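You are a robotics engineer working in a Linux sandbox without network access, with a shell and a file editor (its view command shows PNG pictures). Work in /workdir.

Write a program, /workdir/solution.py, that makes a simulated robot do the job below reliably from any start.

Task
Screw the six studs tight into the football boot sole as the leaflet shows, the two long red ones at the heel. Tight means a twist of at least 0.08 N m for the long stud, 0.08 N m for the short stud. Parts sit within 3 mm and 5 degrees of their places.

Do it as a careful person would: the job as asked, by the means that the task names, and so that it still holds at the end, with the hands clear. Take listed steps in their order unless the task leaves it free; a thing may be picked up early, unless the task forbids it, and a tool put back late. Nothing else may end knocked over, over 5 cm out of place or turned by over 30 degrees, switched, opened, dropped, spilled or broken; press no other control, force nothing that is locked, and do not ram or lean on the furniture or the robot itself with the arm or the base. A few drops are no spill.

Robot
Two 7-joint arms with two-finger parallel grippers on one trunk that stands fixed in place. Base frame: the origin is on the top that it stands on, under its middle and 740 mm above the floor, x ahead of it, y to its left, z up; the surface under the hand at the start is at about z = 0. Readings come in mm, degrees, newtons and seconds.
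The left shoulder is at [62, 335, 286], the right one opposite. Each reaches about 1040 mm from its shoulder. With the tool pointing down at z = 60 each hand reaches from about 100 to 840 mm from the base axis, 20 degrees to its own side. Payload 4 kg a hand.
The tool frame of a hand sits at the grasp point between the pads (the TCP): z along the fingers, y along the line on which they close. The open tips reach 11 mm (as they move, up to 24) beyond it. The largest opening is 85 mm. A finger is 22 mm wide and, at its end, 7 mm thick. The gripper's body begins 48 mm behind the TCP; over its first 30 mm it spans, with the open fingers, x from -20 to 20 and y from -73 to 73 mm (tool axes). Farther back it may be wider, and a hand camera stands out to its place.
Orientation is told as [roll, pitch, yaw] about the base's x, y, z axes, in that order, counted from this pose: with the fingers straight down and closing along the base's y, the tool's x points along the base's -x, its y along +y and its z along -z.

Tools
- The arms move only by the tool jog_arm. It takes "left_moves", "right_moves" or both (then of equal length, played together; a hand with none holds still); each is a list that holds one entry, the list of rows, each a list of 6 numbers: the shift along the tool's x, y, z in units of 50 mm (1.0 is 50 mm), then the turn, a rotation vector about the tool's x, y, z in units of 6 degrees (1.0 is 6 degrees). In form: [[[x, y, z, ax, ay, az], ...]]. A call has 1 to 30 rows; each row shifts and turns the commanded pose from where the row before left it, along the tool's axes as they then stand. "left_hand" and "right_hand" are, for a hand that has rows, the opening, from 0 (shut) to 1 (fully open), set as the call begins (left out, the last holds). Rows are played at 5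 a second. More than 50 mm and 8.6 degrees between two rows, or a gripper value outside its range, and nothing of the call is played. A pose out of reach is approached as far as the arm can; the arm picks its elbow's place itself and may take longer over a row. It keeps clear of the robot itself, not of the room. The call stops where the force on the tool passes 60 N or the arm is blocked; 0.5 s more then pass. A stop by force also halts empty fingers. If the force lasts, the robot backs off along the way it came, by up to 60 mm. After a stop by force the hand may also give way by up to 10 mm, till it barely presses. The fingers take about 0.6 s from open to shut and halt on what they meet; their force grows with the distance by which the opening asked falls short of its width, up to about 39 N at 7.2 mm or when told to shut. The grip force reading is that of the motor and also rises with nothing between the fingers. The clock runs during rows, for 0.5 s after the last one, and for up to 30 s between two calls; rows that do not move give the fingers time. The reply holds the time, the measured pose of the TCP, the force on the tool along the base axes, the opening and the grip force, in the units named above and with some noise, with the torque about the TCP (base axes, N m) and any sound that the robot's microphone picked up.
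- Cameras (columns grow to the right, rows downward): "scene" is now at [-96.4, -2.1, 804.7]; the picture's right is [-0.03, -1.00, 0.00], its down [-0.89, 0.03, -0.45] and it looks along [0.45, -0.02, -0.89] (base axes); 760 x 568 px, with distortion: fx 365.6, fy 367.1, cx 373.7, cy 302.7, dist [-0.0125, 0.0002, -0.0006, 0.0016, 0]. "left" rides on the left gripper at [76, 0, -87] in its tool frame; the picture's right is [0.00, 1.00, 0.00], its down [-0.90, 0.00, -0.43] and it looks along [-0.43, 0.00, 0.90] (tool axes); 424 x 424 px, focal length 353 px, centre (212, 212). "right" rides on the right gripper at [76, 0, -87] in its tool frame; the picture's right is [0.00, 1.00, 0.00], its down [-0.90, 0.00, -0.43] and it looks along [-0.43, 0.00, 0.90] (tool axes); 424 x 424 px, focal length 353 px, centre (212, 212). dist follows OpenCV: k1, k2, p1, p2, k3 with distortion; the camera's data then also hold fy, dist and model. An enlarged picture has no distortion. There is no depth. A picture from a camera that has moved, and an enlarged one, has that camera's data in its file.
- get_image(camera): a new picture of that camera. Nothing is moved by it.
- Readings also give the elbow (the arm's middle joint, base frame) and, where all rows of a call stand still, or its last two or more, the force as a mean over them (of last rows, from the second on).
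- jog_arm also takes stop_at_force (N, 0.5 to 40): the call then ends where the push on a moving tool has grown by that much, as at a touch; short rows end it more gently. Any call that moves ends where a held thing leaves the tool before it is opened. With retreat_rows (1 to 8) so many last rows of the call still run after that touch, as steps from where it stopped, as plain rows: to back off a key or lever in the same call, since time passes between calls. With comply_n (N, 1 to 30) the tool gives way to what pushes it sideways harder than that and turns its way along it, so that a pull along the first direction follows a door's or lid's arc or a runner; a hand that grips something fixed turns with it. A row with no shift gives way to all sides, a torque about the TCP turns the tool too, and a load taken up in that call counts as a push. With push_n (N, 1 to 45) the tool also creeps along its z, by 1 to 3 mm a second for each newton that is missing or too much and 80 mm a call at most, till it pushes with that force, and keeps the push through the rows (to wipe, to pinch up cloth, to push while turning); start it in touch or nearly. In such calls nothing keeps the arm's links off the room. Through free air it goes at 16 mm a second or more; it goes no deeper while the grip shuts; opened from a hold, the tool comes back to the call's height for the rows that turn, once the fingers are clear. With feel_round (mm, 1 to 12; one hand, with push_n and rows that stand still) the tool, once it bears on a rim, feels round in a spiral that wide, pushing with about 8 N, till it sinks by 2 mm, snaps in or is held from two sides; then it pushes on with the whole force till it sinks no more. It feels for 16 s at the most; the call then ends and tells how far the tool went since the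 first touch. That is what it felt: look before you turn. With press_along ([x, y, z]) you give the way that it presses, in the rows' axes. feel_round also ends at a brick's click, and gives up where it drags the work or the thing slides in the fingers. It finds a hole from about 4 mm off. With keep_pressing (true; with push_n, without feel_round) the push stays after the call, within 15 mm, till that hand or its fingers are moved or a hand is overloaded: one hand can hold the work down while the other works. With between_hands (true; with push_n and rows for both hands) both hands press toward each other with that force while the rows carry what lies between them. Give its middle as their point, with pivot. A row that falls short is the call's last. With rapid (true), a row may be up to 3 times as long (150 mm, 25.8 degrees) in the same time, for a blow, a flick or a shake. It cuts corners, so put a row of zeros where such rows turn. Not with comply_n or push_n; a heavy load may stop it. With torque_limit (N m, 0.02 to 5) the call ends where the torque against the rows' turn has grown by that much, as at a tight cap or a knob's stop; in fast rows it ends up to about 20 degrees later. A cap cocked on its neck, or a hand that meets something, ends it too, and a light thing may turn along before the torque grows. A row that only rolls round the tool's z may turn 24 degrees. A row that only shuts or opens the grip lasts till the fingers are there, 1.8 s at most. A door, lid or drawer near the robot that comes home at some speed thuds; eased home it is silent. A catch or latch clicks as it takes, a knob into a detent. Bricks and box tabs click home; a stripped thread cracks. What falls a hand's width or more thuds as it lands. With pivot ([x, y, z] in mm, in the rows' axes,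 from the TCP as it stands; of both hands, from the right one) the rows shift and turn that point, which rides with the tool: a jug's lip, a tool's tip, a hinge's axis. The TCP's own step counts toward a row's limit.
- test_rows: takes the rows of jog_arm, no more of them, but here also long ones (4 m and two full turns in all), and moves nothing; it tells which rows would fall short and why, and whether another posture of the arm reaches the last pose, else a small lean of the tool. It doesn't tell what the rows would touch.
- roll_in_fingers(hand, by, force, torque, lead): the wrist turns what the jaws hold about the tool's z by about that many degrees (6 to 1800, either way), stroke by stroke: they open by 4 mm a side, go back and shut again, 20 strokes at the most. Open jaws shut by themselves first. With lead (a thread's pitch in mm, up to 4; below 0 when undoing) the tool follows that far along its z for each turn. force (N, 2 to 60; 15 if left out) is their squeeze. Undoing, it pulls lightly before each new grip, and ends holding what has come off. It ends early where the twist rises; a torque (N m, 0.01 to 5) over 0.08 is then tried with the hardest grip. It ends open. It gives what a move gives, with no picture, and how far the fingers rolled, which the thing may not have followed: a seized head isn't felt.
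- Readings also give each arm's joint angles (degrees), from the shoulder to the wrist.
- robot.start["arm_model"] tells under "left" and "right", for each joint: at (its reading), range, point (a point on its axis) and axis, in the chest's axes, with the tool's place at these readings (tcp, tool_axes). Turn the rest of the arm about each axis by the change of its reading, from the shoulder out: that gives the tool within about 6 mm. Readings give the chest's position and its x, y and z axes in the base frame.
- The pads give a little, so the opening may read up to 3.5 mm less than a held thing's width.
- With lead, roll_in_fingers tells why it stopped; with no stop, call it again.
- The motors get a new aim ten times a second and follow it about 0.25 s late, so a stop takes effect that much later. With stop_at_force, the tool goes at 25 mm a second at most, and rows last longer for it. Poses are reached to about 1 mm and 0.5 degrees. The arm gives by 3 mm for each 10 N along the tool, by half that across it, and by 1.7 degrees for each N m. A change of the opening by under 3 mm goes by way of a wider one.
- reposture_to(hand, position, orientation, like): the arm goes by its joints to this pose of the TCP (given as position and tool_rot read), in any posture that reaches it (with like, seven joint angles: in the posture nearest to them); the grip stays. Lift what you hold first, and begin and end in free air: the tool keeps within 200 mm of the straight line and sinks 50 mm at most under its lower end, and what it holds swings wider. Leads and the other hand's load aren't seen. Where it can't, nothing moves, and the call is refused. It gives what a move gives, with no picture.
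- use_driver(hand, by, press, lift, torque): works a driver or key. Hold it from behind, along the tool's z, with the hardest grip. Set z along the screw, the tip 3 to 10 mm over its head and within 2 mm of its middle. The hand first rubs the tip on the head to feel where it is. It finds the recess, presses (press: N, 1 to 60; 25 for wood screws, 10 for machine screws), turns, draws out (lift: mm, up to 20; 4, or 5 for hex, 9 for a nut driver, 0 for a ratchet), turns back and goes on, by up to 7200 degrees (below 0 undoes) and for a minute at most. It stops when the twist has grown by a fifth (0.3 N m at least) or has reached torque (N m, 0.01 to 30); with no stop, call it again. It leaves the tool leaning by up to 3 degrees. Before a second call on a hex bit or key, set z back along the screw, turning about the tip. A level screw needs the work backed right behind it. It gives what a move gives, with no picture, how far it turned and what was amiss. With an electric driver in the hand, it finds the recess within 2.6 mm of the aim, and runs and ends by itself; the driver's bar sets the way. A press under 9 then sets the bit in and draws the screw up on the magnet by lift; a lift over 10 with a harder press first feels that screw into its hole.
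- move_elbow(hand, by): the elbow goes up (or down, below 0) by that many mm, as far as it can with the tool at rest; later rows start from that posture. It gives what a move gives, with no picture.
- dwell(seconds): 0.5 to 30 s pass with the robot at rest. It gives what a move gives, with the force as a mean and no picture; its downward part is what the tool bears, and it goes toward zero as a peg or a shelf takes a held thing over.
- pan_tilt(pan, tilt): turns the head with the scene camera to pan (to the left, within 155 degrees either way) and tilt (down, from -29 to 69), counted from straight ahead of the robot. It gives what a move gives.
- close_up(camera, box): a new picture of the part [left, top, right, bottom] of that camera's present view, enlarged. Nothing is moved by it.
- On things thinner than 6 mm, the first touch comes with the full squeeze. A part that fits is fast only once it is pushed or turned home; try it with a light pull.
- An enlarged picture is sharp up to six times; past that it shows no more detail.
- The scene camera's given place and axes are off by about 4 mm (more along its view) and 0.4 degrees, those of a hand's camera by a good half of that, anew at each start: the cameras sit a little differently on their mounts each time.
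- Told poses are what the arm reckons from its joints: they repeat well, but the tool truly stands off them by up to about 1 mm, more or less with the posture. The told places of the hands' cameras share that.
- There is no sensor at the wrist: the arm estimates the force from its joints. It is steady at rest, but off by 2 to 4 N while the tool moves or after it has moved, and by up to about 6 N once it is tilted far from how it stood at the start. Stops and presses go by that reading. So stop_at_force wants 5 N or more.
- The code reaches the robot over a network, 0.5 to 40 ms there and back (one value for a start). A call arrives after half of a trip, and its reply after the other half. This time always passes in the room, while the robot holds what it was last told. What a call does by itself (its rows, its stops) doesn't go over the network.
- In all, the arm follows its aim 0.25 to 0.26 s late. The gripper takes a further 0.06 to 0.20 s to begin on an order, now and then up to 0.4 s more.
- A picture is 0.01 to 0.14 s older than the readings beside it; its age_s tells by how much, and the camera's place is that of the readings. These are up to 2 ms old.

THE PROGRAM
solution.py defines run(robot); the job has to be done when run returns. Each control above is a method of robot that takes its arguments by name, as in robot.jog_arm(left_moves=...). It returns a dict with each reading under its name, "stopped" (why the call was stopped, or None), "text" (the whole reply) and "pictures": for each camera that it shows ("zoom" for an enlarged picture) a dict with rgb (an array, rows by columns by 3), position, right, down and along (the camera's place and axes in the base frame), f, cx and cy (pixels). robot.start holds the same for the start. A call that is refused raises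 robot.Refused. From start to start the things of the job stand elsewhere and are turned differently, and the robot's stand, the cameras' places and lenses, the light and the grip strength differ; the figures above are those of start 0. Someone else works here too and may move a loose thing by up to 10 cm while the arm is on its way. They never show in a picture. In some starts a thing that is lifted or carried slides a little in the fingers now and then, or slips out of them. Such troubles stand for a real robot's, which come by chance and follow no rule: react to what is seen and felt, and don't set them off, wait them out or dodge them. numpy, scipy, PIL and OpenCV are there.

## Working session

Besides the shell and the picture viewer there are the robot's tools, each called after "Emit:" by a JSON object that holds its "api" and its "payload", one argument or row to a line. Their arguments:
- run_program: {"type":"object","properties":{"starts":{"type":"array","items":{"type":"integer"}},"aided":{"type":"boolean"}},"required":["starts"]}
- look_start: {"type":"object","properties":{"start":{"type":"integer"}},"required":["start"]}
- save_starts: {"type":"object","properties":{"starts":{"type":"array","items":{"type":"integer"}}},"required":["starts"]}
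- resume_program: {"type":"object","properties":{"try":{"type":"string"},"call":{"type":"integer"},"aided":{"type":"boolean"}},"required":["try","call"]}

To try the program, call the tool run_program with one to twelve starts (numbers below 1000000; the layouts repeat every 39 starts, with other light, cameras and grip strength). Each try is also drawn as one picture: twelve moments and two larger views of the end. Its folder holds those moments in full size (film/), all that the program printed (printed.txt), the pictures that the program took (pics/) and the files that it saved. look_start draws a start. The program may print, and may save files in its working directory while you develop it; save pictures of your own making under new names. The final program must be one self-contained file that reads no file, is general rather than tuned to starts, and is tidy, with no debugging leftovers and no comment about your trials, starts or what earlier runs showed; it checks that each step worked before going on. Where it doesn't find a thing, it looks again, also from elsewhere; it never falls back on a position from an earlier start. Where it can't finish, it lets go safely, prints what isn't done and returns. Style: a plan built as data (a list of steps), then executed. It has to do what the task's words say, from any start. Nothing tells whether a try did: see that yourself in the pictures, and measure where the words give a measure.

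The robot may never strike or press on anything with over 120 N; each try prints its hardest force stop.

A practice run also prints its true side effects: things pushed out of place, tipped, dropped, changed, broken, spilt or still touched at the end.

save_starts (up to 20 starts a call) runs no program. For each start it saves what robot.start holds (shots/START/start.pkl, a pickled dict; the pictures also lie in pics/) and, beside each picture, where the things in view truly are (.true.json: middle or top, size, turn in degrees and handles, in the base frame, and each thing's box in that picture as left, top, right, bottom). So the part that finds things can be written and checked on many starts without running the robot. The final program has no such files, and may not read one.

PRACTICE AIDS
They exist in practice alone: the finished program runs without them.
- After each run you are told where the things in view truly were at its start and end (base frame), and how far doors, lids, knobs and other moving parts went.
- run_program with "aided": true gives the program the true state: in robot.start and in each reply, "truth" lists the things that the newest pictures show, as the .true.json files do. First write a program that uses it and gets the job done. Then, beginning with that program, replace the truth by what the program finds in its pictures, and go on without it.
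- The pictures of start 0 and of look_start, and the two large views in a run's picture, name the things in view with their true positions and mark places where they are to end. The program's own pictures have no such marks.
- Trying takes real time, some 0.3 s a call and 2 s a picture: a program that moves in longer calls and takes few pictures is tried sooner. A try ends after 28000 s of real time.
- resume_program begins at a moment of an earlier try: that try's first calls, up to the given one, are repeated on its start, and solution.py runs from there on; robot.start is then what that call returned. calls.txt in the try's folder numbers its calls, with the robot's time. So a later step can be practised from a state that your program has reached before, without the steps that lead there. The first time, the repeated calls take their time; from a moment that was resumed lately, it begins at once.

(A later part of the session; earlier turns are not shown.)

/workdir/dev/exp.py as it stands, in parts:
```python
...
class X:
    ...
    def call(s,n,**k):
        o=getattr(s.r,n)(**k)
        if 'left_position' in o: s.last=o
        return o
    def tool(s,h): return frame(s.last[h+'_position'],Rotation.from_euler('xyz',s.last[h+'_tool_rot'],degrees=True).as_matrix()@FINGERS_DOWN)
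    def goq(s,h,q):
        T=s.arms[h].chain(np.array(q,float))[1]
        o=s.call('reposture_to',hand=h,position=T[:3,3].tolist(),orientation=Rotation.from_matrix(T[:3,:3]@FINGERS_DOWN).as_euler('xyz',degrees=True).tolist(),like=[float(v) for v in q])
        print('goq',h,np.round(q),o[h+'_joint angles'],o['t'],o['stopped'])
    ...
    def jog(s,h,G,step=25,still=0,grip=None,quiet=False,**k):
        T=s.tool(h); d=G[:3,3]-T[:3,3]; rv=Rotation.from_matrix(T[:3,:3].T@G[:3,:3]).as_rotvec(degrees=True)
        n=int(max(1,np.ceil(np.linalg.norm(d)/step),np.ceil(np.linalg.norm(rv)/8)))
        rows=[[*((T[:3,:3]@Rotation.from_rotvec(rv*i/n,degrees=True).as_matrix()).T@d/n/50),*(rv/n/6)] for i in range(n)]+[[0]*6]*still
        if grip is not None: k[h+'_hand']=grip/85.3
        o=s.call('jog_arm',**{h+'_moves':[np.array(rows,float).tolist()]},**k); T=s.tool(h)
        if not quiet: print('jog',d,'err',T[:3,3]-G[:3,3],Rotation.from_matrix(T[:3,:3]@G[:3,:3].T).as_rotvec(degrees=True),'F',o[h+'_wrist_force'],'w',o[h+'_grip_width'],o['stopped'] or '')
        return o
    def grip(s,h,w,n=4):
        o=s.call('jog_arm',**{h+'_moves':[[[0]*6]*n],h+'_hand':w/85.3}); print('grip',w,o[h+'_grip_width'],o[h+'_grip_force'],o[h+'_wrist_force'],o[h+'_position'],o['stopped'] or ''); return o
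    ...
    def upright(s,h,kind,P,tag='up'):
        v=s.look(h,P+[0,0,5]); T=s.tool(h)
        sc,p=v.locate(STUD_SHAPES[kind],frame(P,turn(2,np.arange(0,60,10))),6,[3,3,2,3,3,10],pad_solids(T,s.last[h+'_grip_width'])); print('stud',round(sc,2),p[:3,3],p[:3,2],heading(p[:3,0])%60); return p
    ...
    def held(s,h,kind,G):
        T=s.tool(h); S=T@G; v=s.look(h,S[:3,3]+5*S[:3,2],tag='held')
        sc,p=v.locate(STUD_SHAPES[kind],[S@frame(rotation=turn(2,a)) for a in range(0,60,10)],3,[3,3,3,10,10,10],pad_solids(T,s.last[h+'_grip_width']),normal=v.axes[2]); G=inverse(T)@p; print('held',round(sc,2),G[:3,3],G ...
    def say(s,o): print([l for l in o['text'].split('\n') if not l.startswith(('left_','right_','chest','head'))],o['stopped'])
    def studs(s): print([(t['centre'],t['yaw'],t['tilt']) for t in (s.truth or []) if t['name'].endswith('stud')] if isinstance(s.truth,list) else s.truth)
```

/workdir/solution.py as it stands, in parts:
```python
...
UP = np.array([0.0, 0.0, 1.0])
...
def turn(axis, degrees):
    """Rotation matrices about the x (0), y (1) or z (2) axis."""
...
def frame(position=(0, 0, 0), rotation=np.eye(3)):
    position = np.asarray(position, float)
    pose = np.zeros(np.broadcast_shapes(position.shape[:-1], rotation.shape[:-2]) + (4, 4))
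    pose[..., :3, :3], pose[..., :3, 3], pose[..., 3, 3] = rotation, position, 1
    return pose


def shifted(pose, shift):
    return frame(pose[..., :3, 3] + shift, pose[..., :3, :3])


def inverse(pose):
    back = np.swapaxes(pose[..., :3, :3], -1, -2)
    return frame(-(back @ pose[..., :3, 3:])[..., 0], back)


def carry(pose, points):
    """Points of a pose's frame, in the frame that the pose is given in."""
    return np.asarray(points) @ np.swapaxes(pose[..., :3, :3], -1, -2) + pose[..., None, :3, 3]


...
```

View /workdir/pics/m.png

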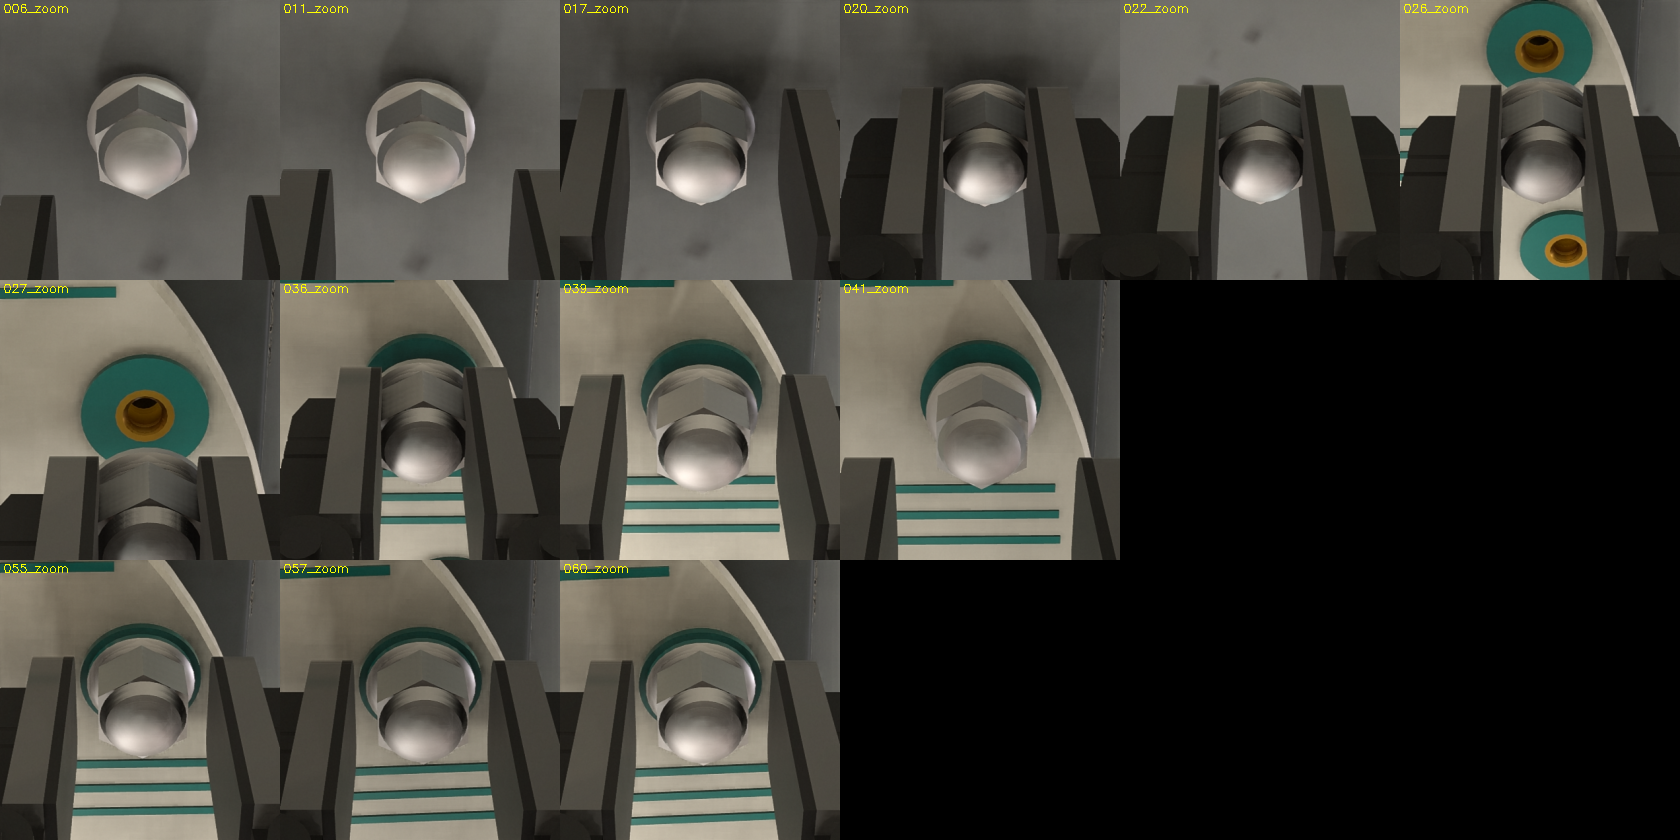

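```bash
cd /workdir; cat > /tmp/e1.py <<'EOF'
def run(robot):
    x=X(robot); t=time.time(); print('begin',t%10000)
    x.goq('left',[0,-15,0,45,0,90,0]); x.goq('right',[0,-15,0,45,0,90,0])
    out=[]
    def sc(box):
        o=x.call('close_up',camera='scene',box=box); out.append((o['pictures']['zoom'],o.get('truth')))
    x.call('pan_tilt',pan=0,tilt=66)
    sc([0,0,760,568]); sc([100,200,360,395]); sc([260,200,520,395]); sc([420,200,680,395])
    pickle.dump(out,open('scene.pkl','wb')); print('end',time.time()%10000)
EOF
cat src/*.py dev/exp.py /tmp/e1.py > solution.py
```

```text
(no output)
```

Emit:
{"api": "run_program", "payload": {
  "starts": [2,7,15,23],
  "aided": true
}}

```text
start 2: the program ran to its end; ended at 16 s after 7 calls; force stops 0; side effects: none; picture: runs/010_start2/film.png
truly, at the start (base frame, mm): boot sole middle [205.0, 116.0, 29.0], turned -73.0 degrees; long stud middle [431.0, -261.0, 12.0], turned -128.0 degrees; long stud middle [328.0, 553.0, 9.0], turned 70.0 degrees; short stud middle [305.0, 363.0, 10.0], turned -31.0 degrees; short stud middle [309.0, -226.0, 19.0], turned -96.0 degrees; short stud middle [395.0, 432.0, 19.0], turned -91.0 degrees; short stud middle [335.0, -360.0, 10.0], turned -148.0 degrees; second stud board middle [302.0, -250.0, 11.0], turned -88.0 degrees; stud board middle [393.0, 414.0, 11.0], turned -68.0 degrees; studding leaflet middle [632.0, 404.0, 133.0], turned -89.0 degrees
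truly, at the end (base frame, mm): boot sole middle [205.0, 116.0, 29.0], turned -73.0 degrees; long stud middle [431.0, -261.0, 12.0], turned -128.0 degrees; long stud middle [328.0, 553.0, 9.0], turned 70.0 degrees; short stud middle [305.0, 363.0, 10.0], turned -31.0 degrees; short stud middle [309.0, -226.0, 19.0], turned -96.0 degrees; short stud middle [395.0, 432.0, 19.0], turned -91.0 degrees; short stud middle [335.0, -360.0, 10.0], turned -148.0 degrees
begin 4094.6236250400543
goq left [  0 -15   0  45   0  90   0] [-1.4, -15.0, 0.0, 45.0, -1.4, 90.0, 1.0] 7.3 None
goq right [  0 -15   0  45   0  90   0] [-0.3, -14.8, -0.2, 44.5, 0.0, 90.5, 0.3] 15.3 None
end 4116.297376155853

start 7: the program ran to its end; ended at 17 s after 7 calls; force stops 0; side effects: none; picture: runs/010_start7/film.png
truly, at the start (base frame, mm): boot sole middle [205.0, 194.0, 29.0], turned 90.0 degrees; long stud middle [222.0, -95.0, 21.0], turned 151.0 degrees; long stud middle [220.0, 562.0, 21.0], turned 143.0 degrees; short stud middle [164.0, -25.0, 10.0], turned -146.0 degrees; short stud middle [249.0, 508.0, 10.0], turned 28.0 degrees; short stud middle [61.0, -176.0, 10.0], turned -30.0 degrees; studding leaflet middle [447.0, 423.0, 133.0], turned -100.0 degrees; second stud board middle [216.0, -177.0, 11.0], turned -88.0 degrees; stud board middle [144.0, 516.0, 11.0], turned -108.0 degrees
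truly, at the end (base frame, mm): boot sole middle [205.0, 194.0, 29.0], turned 90.0 degrees; long stud middle [222.0, -95.0, 21.0], turned 151.0 degrees; long stud middle [220.0, 562.0, 21.0], turned 143.0 degrees; short stud middle [196.0, 416.0, 19.0], turned -77.0 degrees; short stud middle [164.0, -25.0, 10.0], turned -146.0 degrees; short stud middle [249.0, 508.0, 10.0], turned 28.0 degrees; short stud middle [61.0, -176.0, 10.0], turned -30.0 degrees
begin 4093.3258340358734
goq left [  0 -15   0  45   0  90   0] [0.9, -14.9, 0.4, 44.7, 0.4, 90.3, -0.1] 8.1 None
goq right [  0 -15   0  45   0  90   0] [2.0, -15.0, 0.2, 44.9, 1.7, 90.1, -0.8] 15.5 None
end 4113.575617313385

start 15: the program ran to its end; ended at 17 s after 7 calls; force stops 0; side effects: none; picture: runs/010_start15/film.png
truly, at the start (base frame, mm): boot sole middle [243.0, -40.0, 29.0], turned 14.0 degrees; long stud middle [428.0, -432.0, 12.0], turned -81.0 degrees; long stud middle [215.0, 355.0, 12.0], turned -166.0 degrees; short stud middle [211.0, 136.0, 19.0], turned 144.0 degrees; short stud middle [252.0, -322.0, 10.0], turned 43.0 degrees; short stud middle [299.0, 188.0, 19.0], turned -102.0 degrees; short stud middle [221.0, -494.0, 19.0], turned 36.0 degrees; second stud board middle [296.0, -463.0, 11.0], turned -99.0 degrees; studding leaflet middle [588.0, 114.0, 133.0], turned -96.0 degrees
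truly, at the end (base frame, mm): boot sole middle [243.0, -40.0, 29.0], turned 14.0 degrees; long stud middle [428.0, -432.0, 12.0], turned -81.0 degrees; long stud middle [215.0, 355.0, 12.0], turned -166.0 degrees; short stud middle [211.0, 136.0, 19.0], turned 144.0 degrees; short stud middle [252.0, -322.0, 10.0], turned 43.0 degrees; short stud middle [299.0, 188.0, 19.0], turned -102.0 degrees; short stud middle [221.0, -494.0, 19.0], turned 36.0 degrees
begin 4095.1486990451813
goq left [  0 -15   0  45   0  90   0] [0.2, -15.1, 0.1, 45.1, 0.1, 89.8, 0.0] 8.0 None
goq right [  0 -15   0  45   0  90   0] [1.2, -14.8, 0.5, 44.6, 0.6, 90.4, -0.2] 15.8 None
end 4116.461235046387

start 23: the program ran to its end; ended at 15 s after 7 calls; force stops 0; side effects: none; picture: runs/010_start23/film.png
truly, at the start (base frame, mm): boot sole middle [239.0, 210.0, 29.0], turned 111.0 degrees; long stud middle [328.0, -188.0, 12.0], turned -58.0 degrees; long stud middle [160.0, 650.0, 12.0], turned -132.0 degrees; short stud middle [85.0, 501.0, 10.0], turned -137.0 degrees; short stud middle [214.0, -36.0, 10.0], turned -151.0 degrees; short stud middle [254.0, 647.0, 10.0], turned -33.0 degrees; short stud middle [181.0, -298.0, 9.0], turned 81.0 degrees; stud board middle [224.0, 507.0, 11.0], turned -84.0 degrees; second stud board middle [198.0, -152.0, 11.0], turned -90.0 degrees; studding leaflet middle [485.0, 512.0, 133.0], turned -89.0 degrees
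truly, at the end (base frame, mm): boot sole middle [239.0, 210.0, 29.0], turned 111.0 degrees; long stud middle [328.0, -188.0, 12.0], turned -58.0 degrees; long stud middle [160.0, 650.0, 12.0], turned -132.0 degrees; short stud middle [85.0, 501.0, 10.0], turned -137.0 degrees; short stud middle [214.0, -36.0, 10.0], turned -151.0 degrees; short stud middle [254.0, 647.0, 10.0], turned -33.0 degrees; short stud middle [181.0, -298.0, 9.0], turned 81.0 degrees
begin 4092.5377945899963
goq left [  0 -15   0  45   0  90   0] [-0.7, -14.9, -0.4, 44.9, -0.2, 90.1, 0.0] 5.9 None
goq right [  0 -15   0  45   0  90   0] [0.5, -14.9, 0.4, 44.7, -0.1, 90.2, 0.3] 13.3 None
end 4111.810114622116
```

```bash
cd /workdir; grep -h "begin\|end" runs/01*/printed.txt
```

```text
begin 4095.1486990451813
end 4116.461235046387
begin 4094.6236250400543
end 4116.297376155853
begin 4092.5377945899963
end 4111.810114622116
begin 4093.3258340358734
end 4113.575617313385
```

```bash
cd /workdir; sed -n 17,24p runs/008_start0/calls.txt; cat > /tmp/e1.py <<'EOF'
def run(robot):
    x=X(robot); h='right'; C=np.array([398.6,62.1,58.0])
    H=x.held(h,'short',frame([0,0,27.4],turn(0,180)))
    def trial(dx,tilt):
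        nonlocal H
        print('== offset',dx,'tilt',tilt)
        S=x.tool(h)@H; R=turn(0,tilt)@Rotation.align_vectors([UP],[S[:3,2]])[0].as_matrix()@S[:3,:3]
        at=lambda z: frame(C+[dx,0,z]+R[:,2]*5.5,R)@inverse(H)
        tip=lambda: carry(x.tool(h)@H,[[0,0,-5.5]])[0]-C
        for i in range(2): x.jog(h,at(2),step=8,still=2,quiet=True)
        print('tip',tip(),x.last[h+'_wrist_force'])
        o=x.jog(h,shifted(x.tool(h),-UP*4.5),step=1.5,still=3,quiet=True); print('tip',tip(),o[h+'_wrist_force'],o[h+'_ft_torque']); x.say(o)
        H=x.held(h,'short',H); print('tip',tip())
        o=x.jog(h,shifted(x.tool(h),UP*4.5),step=1.5,still=3,quiet=True); print('lift: tip',tip(),o[h+'_wrist_force']); x.say(o)
        H=x.held(h,'short',H); print('tip',tip())
        return tip()[2]>1
    for v in ((4,0),(2.5,0),(0,15),(1.5,0),(0,8),(0,0)):
        if not trial(*v): break
    x.grip(h,26); x.jog(h,shifted(x.tool(h),UP*20),still=5); S=x.upright(h,'short',C+UP*4); x.studs()
EOF
cat src/*.py dev/exp.py /tmp/e1.py > solution.py
```

```text
17 27.9 s jog_arm
18 27.9 s close_up
19 29.9 s reposture_to
20 31.0 s jog_arm
21 31.0 s close_up
22 31.1 s close_up
23 32.6 s jog_arm
24 33.8 s jog_arm
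```

Emit:
{"api": "resume_program", "payload": {
  "try": "008_start0",
  "call": 20,
  "aided": true
}}

```text
start 0: the program ran to its end; ended at 46 s after 16 calls; force stops 0; side effects: none; picture: runs/011_start0/film.png
truly, at the start (base frame, mm): boot sole middle [306.0, 57.0, 29.0], turned 20.0 degrees; long stud middle [352.0, -445.0, 18.0], turned 177.0 degrees; long stud middle [250.0, 368.0, 21.0], turned -10.0 degrees; short stud middle [185.0, 207.0, 10.0], turned 174.0 degrees; short stud middle [187.0, -286.0, 10.0], turned -131.0 degrees; short stud middle [371.0, 269.0, 19.0], turned -104.0 degrees; short stud middle [224.0, -459.0, 19.0], turned -175.0 degrees; second stud board middle [310.0, -401.0, 11.0], turned -91.0 degrees; studding leaflet middle [620.0, 177.0, 133.0], turned -92.0 degrees; stud board middle [323.0, 298.0, 11.0], turned -87.0 degrees
truly, at the end (base frame, mm): boot sole middle [306.0, 57.0, 29.0], turned 20.0 degrees; long stud middle [250.0, 368.0, 21.0], turned -10.0 degrees; short stud middle [398.0, 62.0, 67.0], turned 169.0 degrees; short stud middle [187.0, -286.0, 10.0], turned -131.0 degrees; short stud middle [371.0, 269.0, 19.0], turned -104.0 degrees; short stud middle [224.0, -459.0, 19.0], turned -175.0 degrees; studding leaflet middle [620.0, 177.0, 133.0], turned -92.0 degrees; stud board middle [323.0, 298.0, 11.0], turned -87.0 degrees
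held 0.65 [-0.05  0.01 27.5 ] [-0.005, -0.002, -1.0] [ 0.5  -0.86 -0.  ]
== offset 4 tilt 0
tip [ 4.59 -0.04  1.8 ] [-2.1, 0.3, -0.6]
tip [4.69 0.26 0.  ] [-2.4, -1.0, 3.9] [-0.25, -0.16, 0.02]
['t: 35.4', "right joints allow a turn about the tool's z of: [190.0, -250.0]"] None
held 0.62 [-0.07  0.02 27.33] [-0.003, -0.001, -1.0] [ 0.5  -0.87 -0.  ]
tip [4.66 0.25 0.17]
lift: tip [4.36 0.05 1.87] [-0.2, -0.1, -1.1]
['t: 37.2', "right joints allow a turn about the tool's z of: [190.0, -250.0]"] None
held 0.67 [-0.11 -0.01 27.36] [-0.003, -0.001, -1.0] [-0.5  -0.87  0.  ]
tip [4.32 0.06 1.84]
== offset 2.5 tilt 0
tip [ 2.52 -0.04  1.74] [0.6, 0.0, -0.2]
tip [ 0.78  0.25 -0.46] [-3.5, -0.7, 4.5] [-0.16, 0.09, 0.01]
['t: 41.2', "right joints allow a turn about the tool's z of: [190.0, -250.0]"] None
held 0.64 [-0.63 -0.   27.53] [-0.009, -0.004, -1.0] [-1.   -0.    0.01]
tip [ 0.33  0.07 -0.63]
lift: tip [ 0.68 -0.02  0.87] [-3.8, 0.2, -1.4]
['t: 43.0', "right joints allow a turn about the tool's z of: [190.0, -250.0]"] None
held 0.63 [-0.84 -0.02 27.52] [-0.009, -0.004, -1.0] [-1.   -0.    0.01]
tip [ 0.48 -0.07  0.88]
grip 26 25.7 0.1 [-0.9, 1.1, -1.2] [401.5, 62.2, 92.8] 
jog [ 0.  0. 20.] err [-0.4 -0.4 -0.3] [-0.03  0.09  0.  ] F [0.6, 1.2, -1.3] w 25.7 
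stud 0.71 [399.28  62.45  62.8 ] [-0. -0.  1.] 19.219197542451514
[([352.0, -445.0, 18.0], 177.0, 98), ([250.0, 368.0, 21.0], -10.0, 0), ([398.0, 62.0, 67.0], 169.0, 0), ([187.0, -286.0, 10.0], -131.0, 0), ([371.0, 269.0, 19.0], -104.0, 0), ([224.0, -459.0, 19.0], -175.0, 0)]
```

```bash
cd /workdir; cat $(ls -d runs/* | tail -1)/printed.txt | cut -c1-140 | sed 's/, "right joints.*\]"//' | head -40
```

```text
held 0.65 [-0.05  0.01 27.5 ] [-0.005, -0.002, -1.0] [ 0.5  -0.86 -0.  ]
== offset 4 tilt 0
tip [ 4.59 -0.04  1.8 ] [-2.1, 0.3, -0.6]
tip [4.69 0.26 0.  ] [-2.4, -1.0, 3.9] [-0.25, -0.16, 0.02]
['t: 35.4'] None
held 0.62 [-0.07  0.02 27.33] [-0.003, -0.001, -1.0] [ 0.5  -0.87 -0.  ]
tip [4.66 0.25 0.17]
lift: tip [4.36 0.05 1.87] [-0.2, -0.1, -1.1]
['t: 37.2'] None
held 0.67 [-0.11 -0.01 27.36] [-0.003, -0.001, -1.0] [-0.5  -0.87  0.  ]
tip [4.32 0.06 1.84]
== offset 2.5 tilt 0
tip [ 2.52 -0.04  1.74] [0.6, 0.0, -0.2]
tip [ 0.78  0.25 -0.46] [-3.5, -0.7, 4.5] [-0.16, 0.09, 0.01]
['t: 41.2'] None
held 0.64 [-0.63 -0.   27.53] [-0.009, -0.004, -1.0] [-1.   -0.    0.01]
tip [ 0.33  0.07 -0.63]
lift: tip [ 0.68 -0.02  0.87] [-3.8, 0.2, -1.4]
['t: 43.0'] None
held 0.63 [-0.84 -0.02 27.52] [-0.009, -0.004, -1.0] [-1.   -0.    0.01]
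tip [ 0.48 -0.07  0.88]
grip 26 25.7 0.1 [-0.9, 1.1, -1.2] [401.5, 62.2, 92.8] 
jog [ 0.  0. 20.] err [-0.4 -0.4 -0.3] [-0.03  0.09  0.  ] F [0.6, 1.2, -1.3] w 25.7 
stud 0.71 [399.28  62.45  62.8 ] [-0. -0.  1.] 19.219197542451514
[([352.0, -445.0, 18.0], 177.0, 98), ([250.0, 368.0, 21.0], -10.0, 0), ([398.0, 62.0, 67.0], 169.0, 0), ([187.0, -286.0, 10.0], -131.0, 0), 
```

```bash
cd /workdir; cat > /tmp/e1.py <<'EOF'
def run(robot):
    x=X(robot); h='right'; C=np.array([398.6,62.1,58.0])
    H=x.held(h,'short',frame([0,0,27.4],turn(0,180)))
    tip=lambda: carry(x.tool(h)@H,[[0,0,-5.5]])[0]-C
    S=x.tool(h)@H; R=Rotation.align_vectors([UP],[S[:3,2]])[0].as_matrix()@S[:3,:3]
    for i in range(2): x.jog(h,frame(C+[0,0,7.5],R)@inverse(H),step=8,still=2,quiet=True)
    def rows(r,**k):
        o=x.call('jog_arm',right_moves=[r],**k); print('  tip',tip(),o[h+'_wrist_force'],o[h+'_tool_rot'],o['stopped'] or ''); return o
    Z=[0.]*6
    for a in (0,10,20,30,60,120):
        print('== turn',a)
        rows([[0,0,2/50,0,0,0]]*2+[Z]*3)
        if a: rows([[0,0,0,0,0,10/6]]*(a//10)+[Z]*3)
        rows([[0,0,-2/50,0,0,0]]*2+[Z]*3)
        if tip()[2]<0.7: break
    x.grip(h,26); S=x.upright(h,'short',C+UP*4); x.studs()
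    o=x.call('roll_in_fingers',hand=h,by=50,force=15,torque=0.15,lead=0.8); x.say(o); print(o[h+'_tool_rot'])
    o=x.call('roll_in_fingers',hand=h,by=200,force=15,torque=0.15,lead=0.8); x.say(o); print(o[h+'_tool_rot'])
    S=x.upright(h,'short',C+UP*4); x.studs()
EOF
cat src/*.py dev/exp.py /tmp/e1.py > solution.py; python3 -c "
import cv2,glob,numpy as np
f=sorted(glob.glob('runs/009_start0/film/*.png')); print([x.split('/')[-1] for x in f])
ims=[cv2.imread(x)[130:330,260:460] for x in f]
cv2.imwrite('pics/m.png',np.vstack([np.hstack(ims[:6]),np.hstack(ims[6:])]))"
```

```text
['00_0s.png', '01_8s.png', '02_13s.png', '03_23s.png', '04_30s.png', '05_36s.png', '06_42s.png', '07_49s.png', '08_106s.png', '09_227s.png', '10_250s.png', '11_250s.png']
```

Emit:
{"api": "resume_program", "payload": {
  "try": "008_start0",
  "call": 20,
  "aided": true
}}

```text
start 0: the program ran to its end; ended at 74 s after 16 calls; force stops 0; side effects: none; picture: runs/012_start0/film.png
truly, at the start (base frame, mm): boot sole middle [306.0, 57.0, 29.0], turned 20.0 degrees; long stud middle [352.0, -445.0, 18.0], turned 177.0 degrees; long stud middle [250.0, 368.0, 21.0], turned -10.0 degrees; short stud middle [185.0, 207.0, 10.0], turned 174.0 degrees; short stud middle [187.0, -286.0, 10.0], turned -131.0 degrees; short stud middle [371.0, 269.0, 19.0], turned -104.0 degrees; short stud middle [224.0, -459.0, 19.0], turned -175.0 degrees; second stud board middle [310.0, -401.0, 11.0], turned -91.0 degrees; studding leaflet middle [620.0, 177.0, 133.0], turned -92.0 degrees; stud board middle [323.0, 298.0, 11.0], turned -87.0 degrees
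truly, at the end (base frame, mm): boot sole middle [306.0, 56.0, 29.0], turned 20.0 degrees; long stud middle [250.0, 368.0, 21.0], turned -10.0 degrees; short stud middle [398.0, 62.0, 67.0], turned -110.0 degrees; short stud middle [187.0, -286.0, 10.0], turned -131.0 degrees; short stud middle [371.0, 269.0, 19.0], turned -104.0 degrees; studding leaflet middle [620.0, 177.0, 133.0], turned -92.0 degrees; stud board middle [323.0, 298.0, 11.0], turned -87.0 degrees
held 0.66 [-0.06  0.01 27.5 ] [-0.005, -0.002, -1.0] [ 1. -0. -0.]
== turn 0
  tip [ 0.18  0.16 -0.6 ] [-2.9, -0.6, 2.8] [-0.2, -0.1, -159.8] 
  tip [0.24 0.28 2.4 ] [0.2, -0.1, -1.0] [-0.2, 0.0, -159.9] 
== turn 10
  tip [ 0.44  0.18 -0.6 ] [-0.7, -0.4, 2.3] [-0.2, 0.0, -159.9] 
  tip [ 0.69  0.04 -0.6 ] [-0.7, 0.5, 2.1] [-0.3, -0.1, -170.0] 
  tip [ 0.39 -0.36  2.4 ] [0.0, 1.0, -0.7] [-0.3, -0.1, -170.0] 
== turn 20
  tip [ 0.69 -0.06 -0.7 ] [-0.7, 0.0, 2.0] [-0.3, -0.1, -170.0] 
  tip [ 0.34 -0.33 -0.7 ] [-0.8, -0.1, 3.6] [-0.3, -0.1, 170.0] 
  tip [ 0.25 -0.39 -0.6 ] [0.6, -2.4, -7.4] [0.0, -0.2, 170.0] 
grip 26 25.7 0.0 [-0.3, -0.2, -0.1] [399.0, 61.6, 90.3] 
stud 0.71 [398.66  61.68  63.01] [-0.  0.  1.] 49.757871259615776
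[([250.0, 368.0, 21.0], -10.0, 0), ([398.0, 62.0, 67.0], 140.0, 0), ([187.0, -286.0, 10.0], -131.0, 0), ([371.0, 269.0, 19.0], -104.0, 0), ([224.0, -459.0, 19.0], -175.0, 0)]
['t: 54.6', 'fingers rolled: 50.0', 'strokes: 1'] None
[0.0, 0.0, 119.9]
['t: 73.6', 'fingers rolled: 200.0', 'strokes: 3'] None
[-0.1, -0.3, 99.9]
stud 0.68 [397.88  60.88  62.24] [-0.    0.01  1.  ] 39.986872707226986
[([250.0, 368.0, 21.0], -10.0, 0), ([398.0, 62.0, 67.0], -110.0, 0), ([187.0, -286.0, 10.0], -131.0, 0), ([371.0, 269.0, 19.0], -104.0, 0), ([224.0, -459.0, 19.0], -175.0, 0)]
```

View /workdir/pics/m.png

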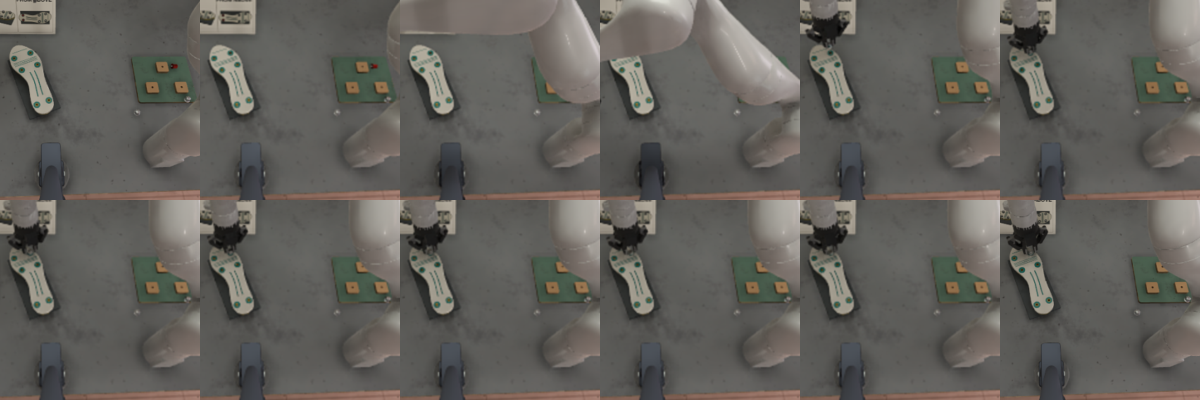

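```bash
cd /workdir; ls; wc -l src/*.py dev/*.py; cat src/a_head.py src/b_arm.py
```

```text
dev
pics
runs
shots
solution.py
src
start0
   95 src/a_head.py
   57 src/b_arm.py
   98 src/c_shapes.py
  124 src/d_view.py
   51 dev/base.py
   45 dev/exp.py
   87 dev/fit0.py
   67 dev/kin0.py
   11 dev/lib.py
   11 dev/mont.py
   18 dev/top.py
  664 total
"""Screw six studs into a football boot sole: red ones at the heel, then the middle pair, then the toe pair.

Lengths are in mm, joint angles in degrees, poses are 4 x 4 matrices in the base frame.
A stud's frame lies at the middle of its flange's underside, with z towards the dome and x towards a corner.
"""
import itertools
import warnings
from dataclasses import dataclass, field

import cv2
import numpy as np
from scipy.spatial.transform import Rotation

HANDS = ("left", "right")
UP = np.array([0.0, 0.0, 1.0])

# The parts.
FLANGE_RADIUS, FLANGE_TOP = 9.5, 2.05
FLAT_RADIUS, CORNER_RADIUS = 7.4, 8.545
HEX_TOP = {"long": 16.0, "short": 11.05}
DOME_HEIGHT = 3.0
THREAD_LENGTH, THREAD_RADIUS = 5.5, 2.5
SOCKET_HEIGHT = 58.0
BOARD_HALF, BOARD_HEIGHT = (90.0, 100.0), 9.0
HOLDER_HALF, HOLDER_HEIGHT = 20.0, 21.0

# The hand, in its tool frame.
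FULL_OPENING = 85.3
PAD_HALF_WIDTH, PAD_LENGTH, PAD_THICKNESS = 11.0, 37.5, 8.0
CAMERA_PLACE = np.array([75.6, 0.0, -86.7])
CAMERA_AXES = np.array([[0.0, 1.0, 0.0], [-0.9025, 0.0, -0.4307], [-0.4307, 0.0, 0.9025]])
FINGERS_DOWN = np.diag([-1.0, 1.0, -1.0])


class Trouble(Exception):
    """A step did not work out; the job looks again and makes a new plan."""


# ---------------------------------------------------------------- geometry

def unit(v):
    v = np.asarray(v, float)
    return v / np.maximum(np.linalg.norm(v, axis=-1, keepdims=True), 1e-9)


def turn(axis, degrees):
    """Rotation matrices about the x (0), y (1) or z (2) axis."""
    angle = np.radians(degrees)
    i, j = (axis + 1) % 3, (axis + 2) % 3
    matrix = np.zeros(np.shape(angle) + (3, 3))
    matrix[..., axis, axis] = 1
    matrix[..., i, i] = matrix[..., j, j] = np.cos(angle)
    matrix[..., j, i] = np.sin(angle)
    matrix[..., i, j] = -matrix[..., j, i]
    return matrix


def frame(position=(0, 0, 0), rotation=np.eye(3)):
    position = np.asarray(position, float)
    pose = np.zeros(np.broadcast_shapes(position.shape[:-1], rotation.shape[:-2]) + (4, 4))
    pose[..., :3, :3], pose[..., :3, 3], pose[..., 3, 3] = rotation, position, 1
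    return pose


def shifted(pose, shift):
    return frame(pose[..., :3, 3] + shift, pose[..., :3, :3])


def inverse(pose):
    back = np.swapaxes(pose[..., :3, :3], -1, -2)
    return frame(-(back @ pose[..., :3, 3:])[..., 0], back)


def carry(pose, points):
    """Points of a pose's frame, in the frame that the pose is given in."""
    return np.asarray(points) @ np.swapaxes(pose[..., :3, :3], -1, -2) + pose[..., None, :3, 3]


def angle_between(a, b):
    return np.degrees(np.arccos(np.clip(np.sum(unit(a) * unit(b), axis=-1), -1, 1)))


def heading(v):
    return np.degrees(np.arctan2(v[..., 1], v[..., 0]))


def distance(a, b):
    return np.linalg.norm(np.asarray(a) - b, axis=-1)


def fingertip(opening):
    """How far the fingertips reach beyond the TCP; the linkage swings them forward as they shut."""
    return np.sqrt(57.5 ** 2 - (opening / 2 - 5.7) ** 2) - 33.0


# ---------------------------------------------------------------- arm kinematics

class Arm:
    """The joints of one arm: they turn about z and y by turns when the arm stands straight up."""

    def __init__(self, model, chest):
        rotation, offset, points, axes = np.eye(3), np.zeros(3), [], []
        for reading, point, axis in zip(model["at"], np.array(model["point"]), np.array(model["axis"])):
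            points.append(rotation @ point + offset)
            axes.append(rotation @ axis)
            back = Rotation.from_rotvec(-reading * unit(axis), degrees=True).as_matrix()
            offset, rotation = offset + rotation @ (point - back @ point), rotation @ back
        points = np.array(points + [rotation @ model["tcp"] + offset]) + chest
        self.foot, self.links = points[0], np.diff(points, axis=0)
        self.signs = np.sign(np.sum(axes, axis=1))
        self.tool_axes = np.round(rotation @ np.array(model["tool_axes"]).T)
        self.limits = np.array(model["range"])

    def chain(self, joints):
        """The places of the seven joints, and the tool's pose."""
        angles = np.asarray(joints) * self.signs
        rotation, place, places = np.eye(3), self.foot + 0 * angles[..., :3], []
        for i, link in enumerate(self.links):
            places.append(place)
            rotation = rotation @ turn(1 if i % 2 else 2, angles[..., i])
            place = place + rotation @ link
        return np.stack(places, -2), frame(place, rotation @ self.tool_axes)

    def solve(self, tool, third, bend):
        """Joints for a tool pose, given the third joint and the sign of the sixth; NaN where out of reach."""
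        links = self.links
        upper, fore = links[1:3, 2].sum(), links[3:5, 2].sum()
        shoulder_step, elbow_step = links[:2, 1].sum(), links[2:5, 1].sum()
        last = tool[..., :3, :3] @ self.tool_axes.T
        wrist = tool[..., :3, 3] - last @ links[5:].sum(0) - self.foot - UP * links[0, 2]
        a3 = third * self.signs[2] + 0 * wrist[..., 0]
        cos_part, sin_part = 2 * upper * fore, 2 * shoulder_step * fore * np.sin(np.radians(a3))
        rest = (np.sum(wrist ** 2, -1) - upper ** 2 - fore ** 2 - elbow_step ** 2 - shoulder_step ** 2
                - 2 * shoulder_step * elbow_step * np.cos(np.radians(a3)))
        with np.errstate(invalid="ignore"):
            a4 = np.degrees(np.arctan2(sin_part, cos_part) + np.arccos(rest / np.hypot(cos_part, sin_part)))
            bent = turn(1, a4) @ [0, elbow_step, fore] + UP * upper
            span = (turn(2, a3) @ bent[..., None])[..., 0] + [0, shoulder_step, 0]
            a2 = np.degrees(np.arccos(wrist[..., 2] / np.hypot(span[..., 0], span[..., 2]))
                            - np.arctan2(span[..., 0], span[..., 2]))
            a1 = heading(wrist) - heading((turn(1, a2) @ span[..., None])[..., 0])
            left = np.swapaxes(turn(2, a1) @ turn(1, a2) @ turn(2, a3) @ turn(1, a4), -1, -2) @ last
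            a5 = np.degrees(np.arctan2(bend * left[..., 1, 2], bend * left[..., 0, 2]))
            a6 = bend * np.degrees(np.arccos(left[..., 2, 2].clip(-1, 1)))
            a7 = np.degrees(np.arctan2(bend * left[..., 2, 1], -bend * left[..., 2, 0]))
            return (np.stack([a1, a2, a3, a4, a5, a6, a7], -1) * self.signs + 180) % 360 - 180

    def slack(self, joints):
        """Each joint's way to its nearer limit."""
        return np.minimum(joints - self.limits[:, 0], self.limits[:, 1] - joints)
```

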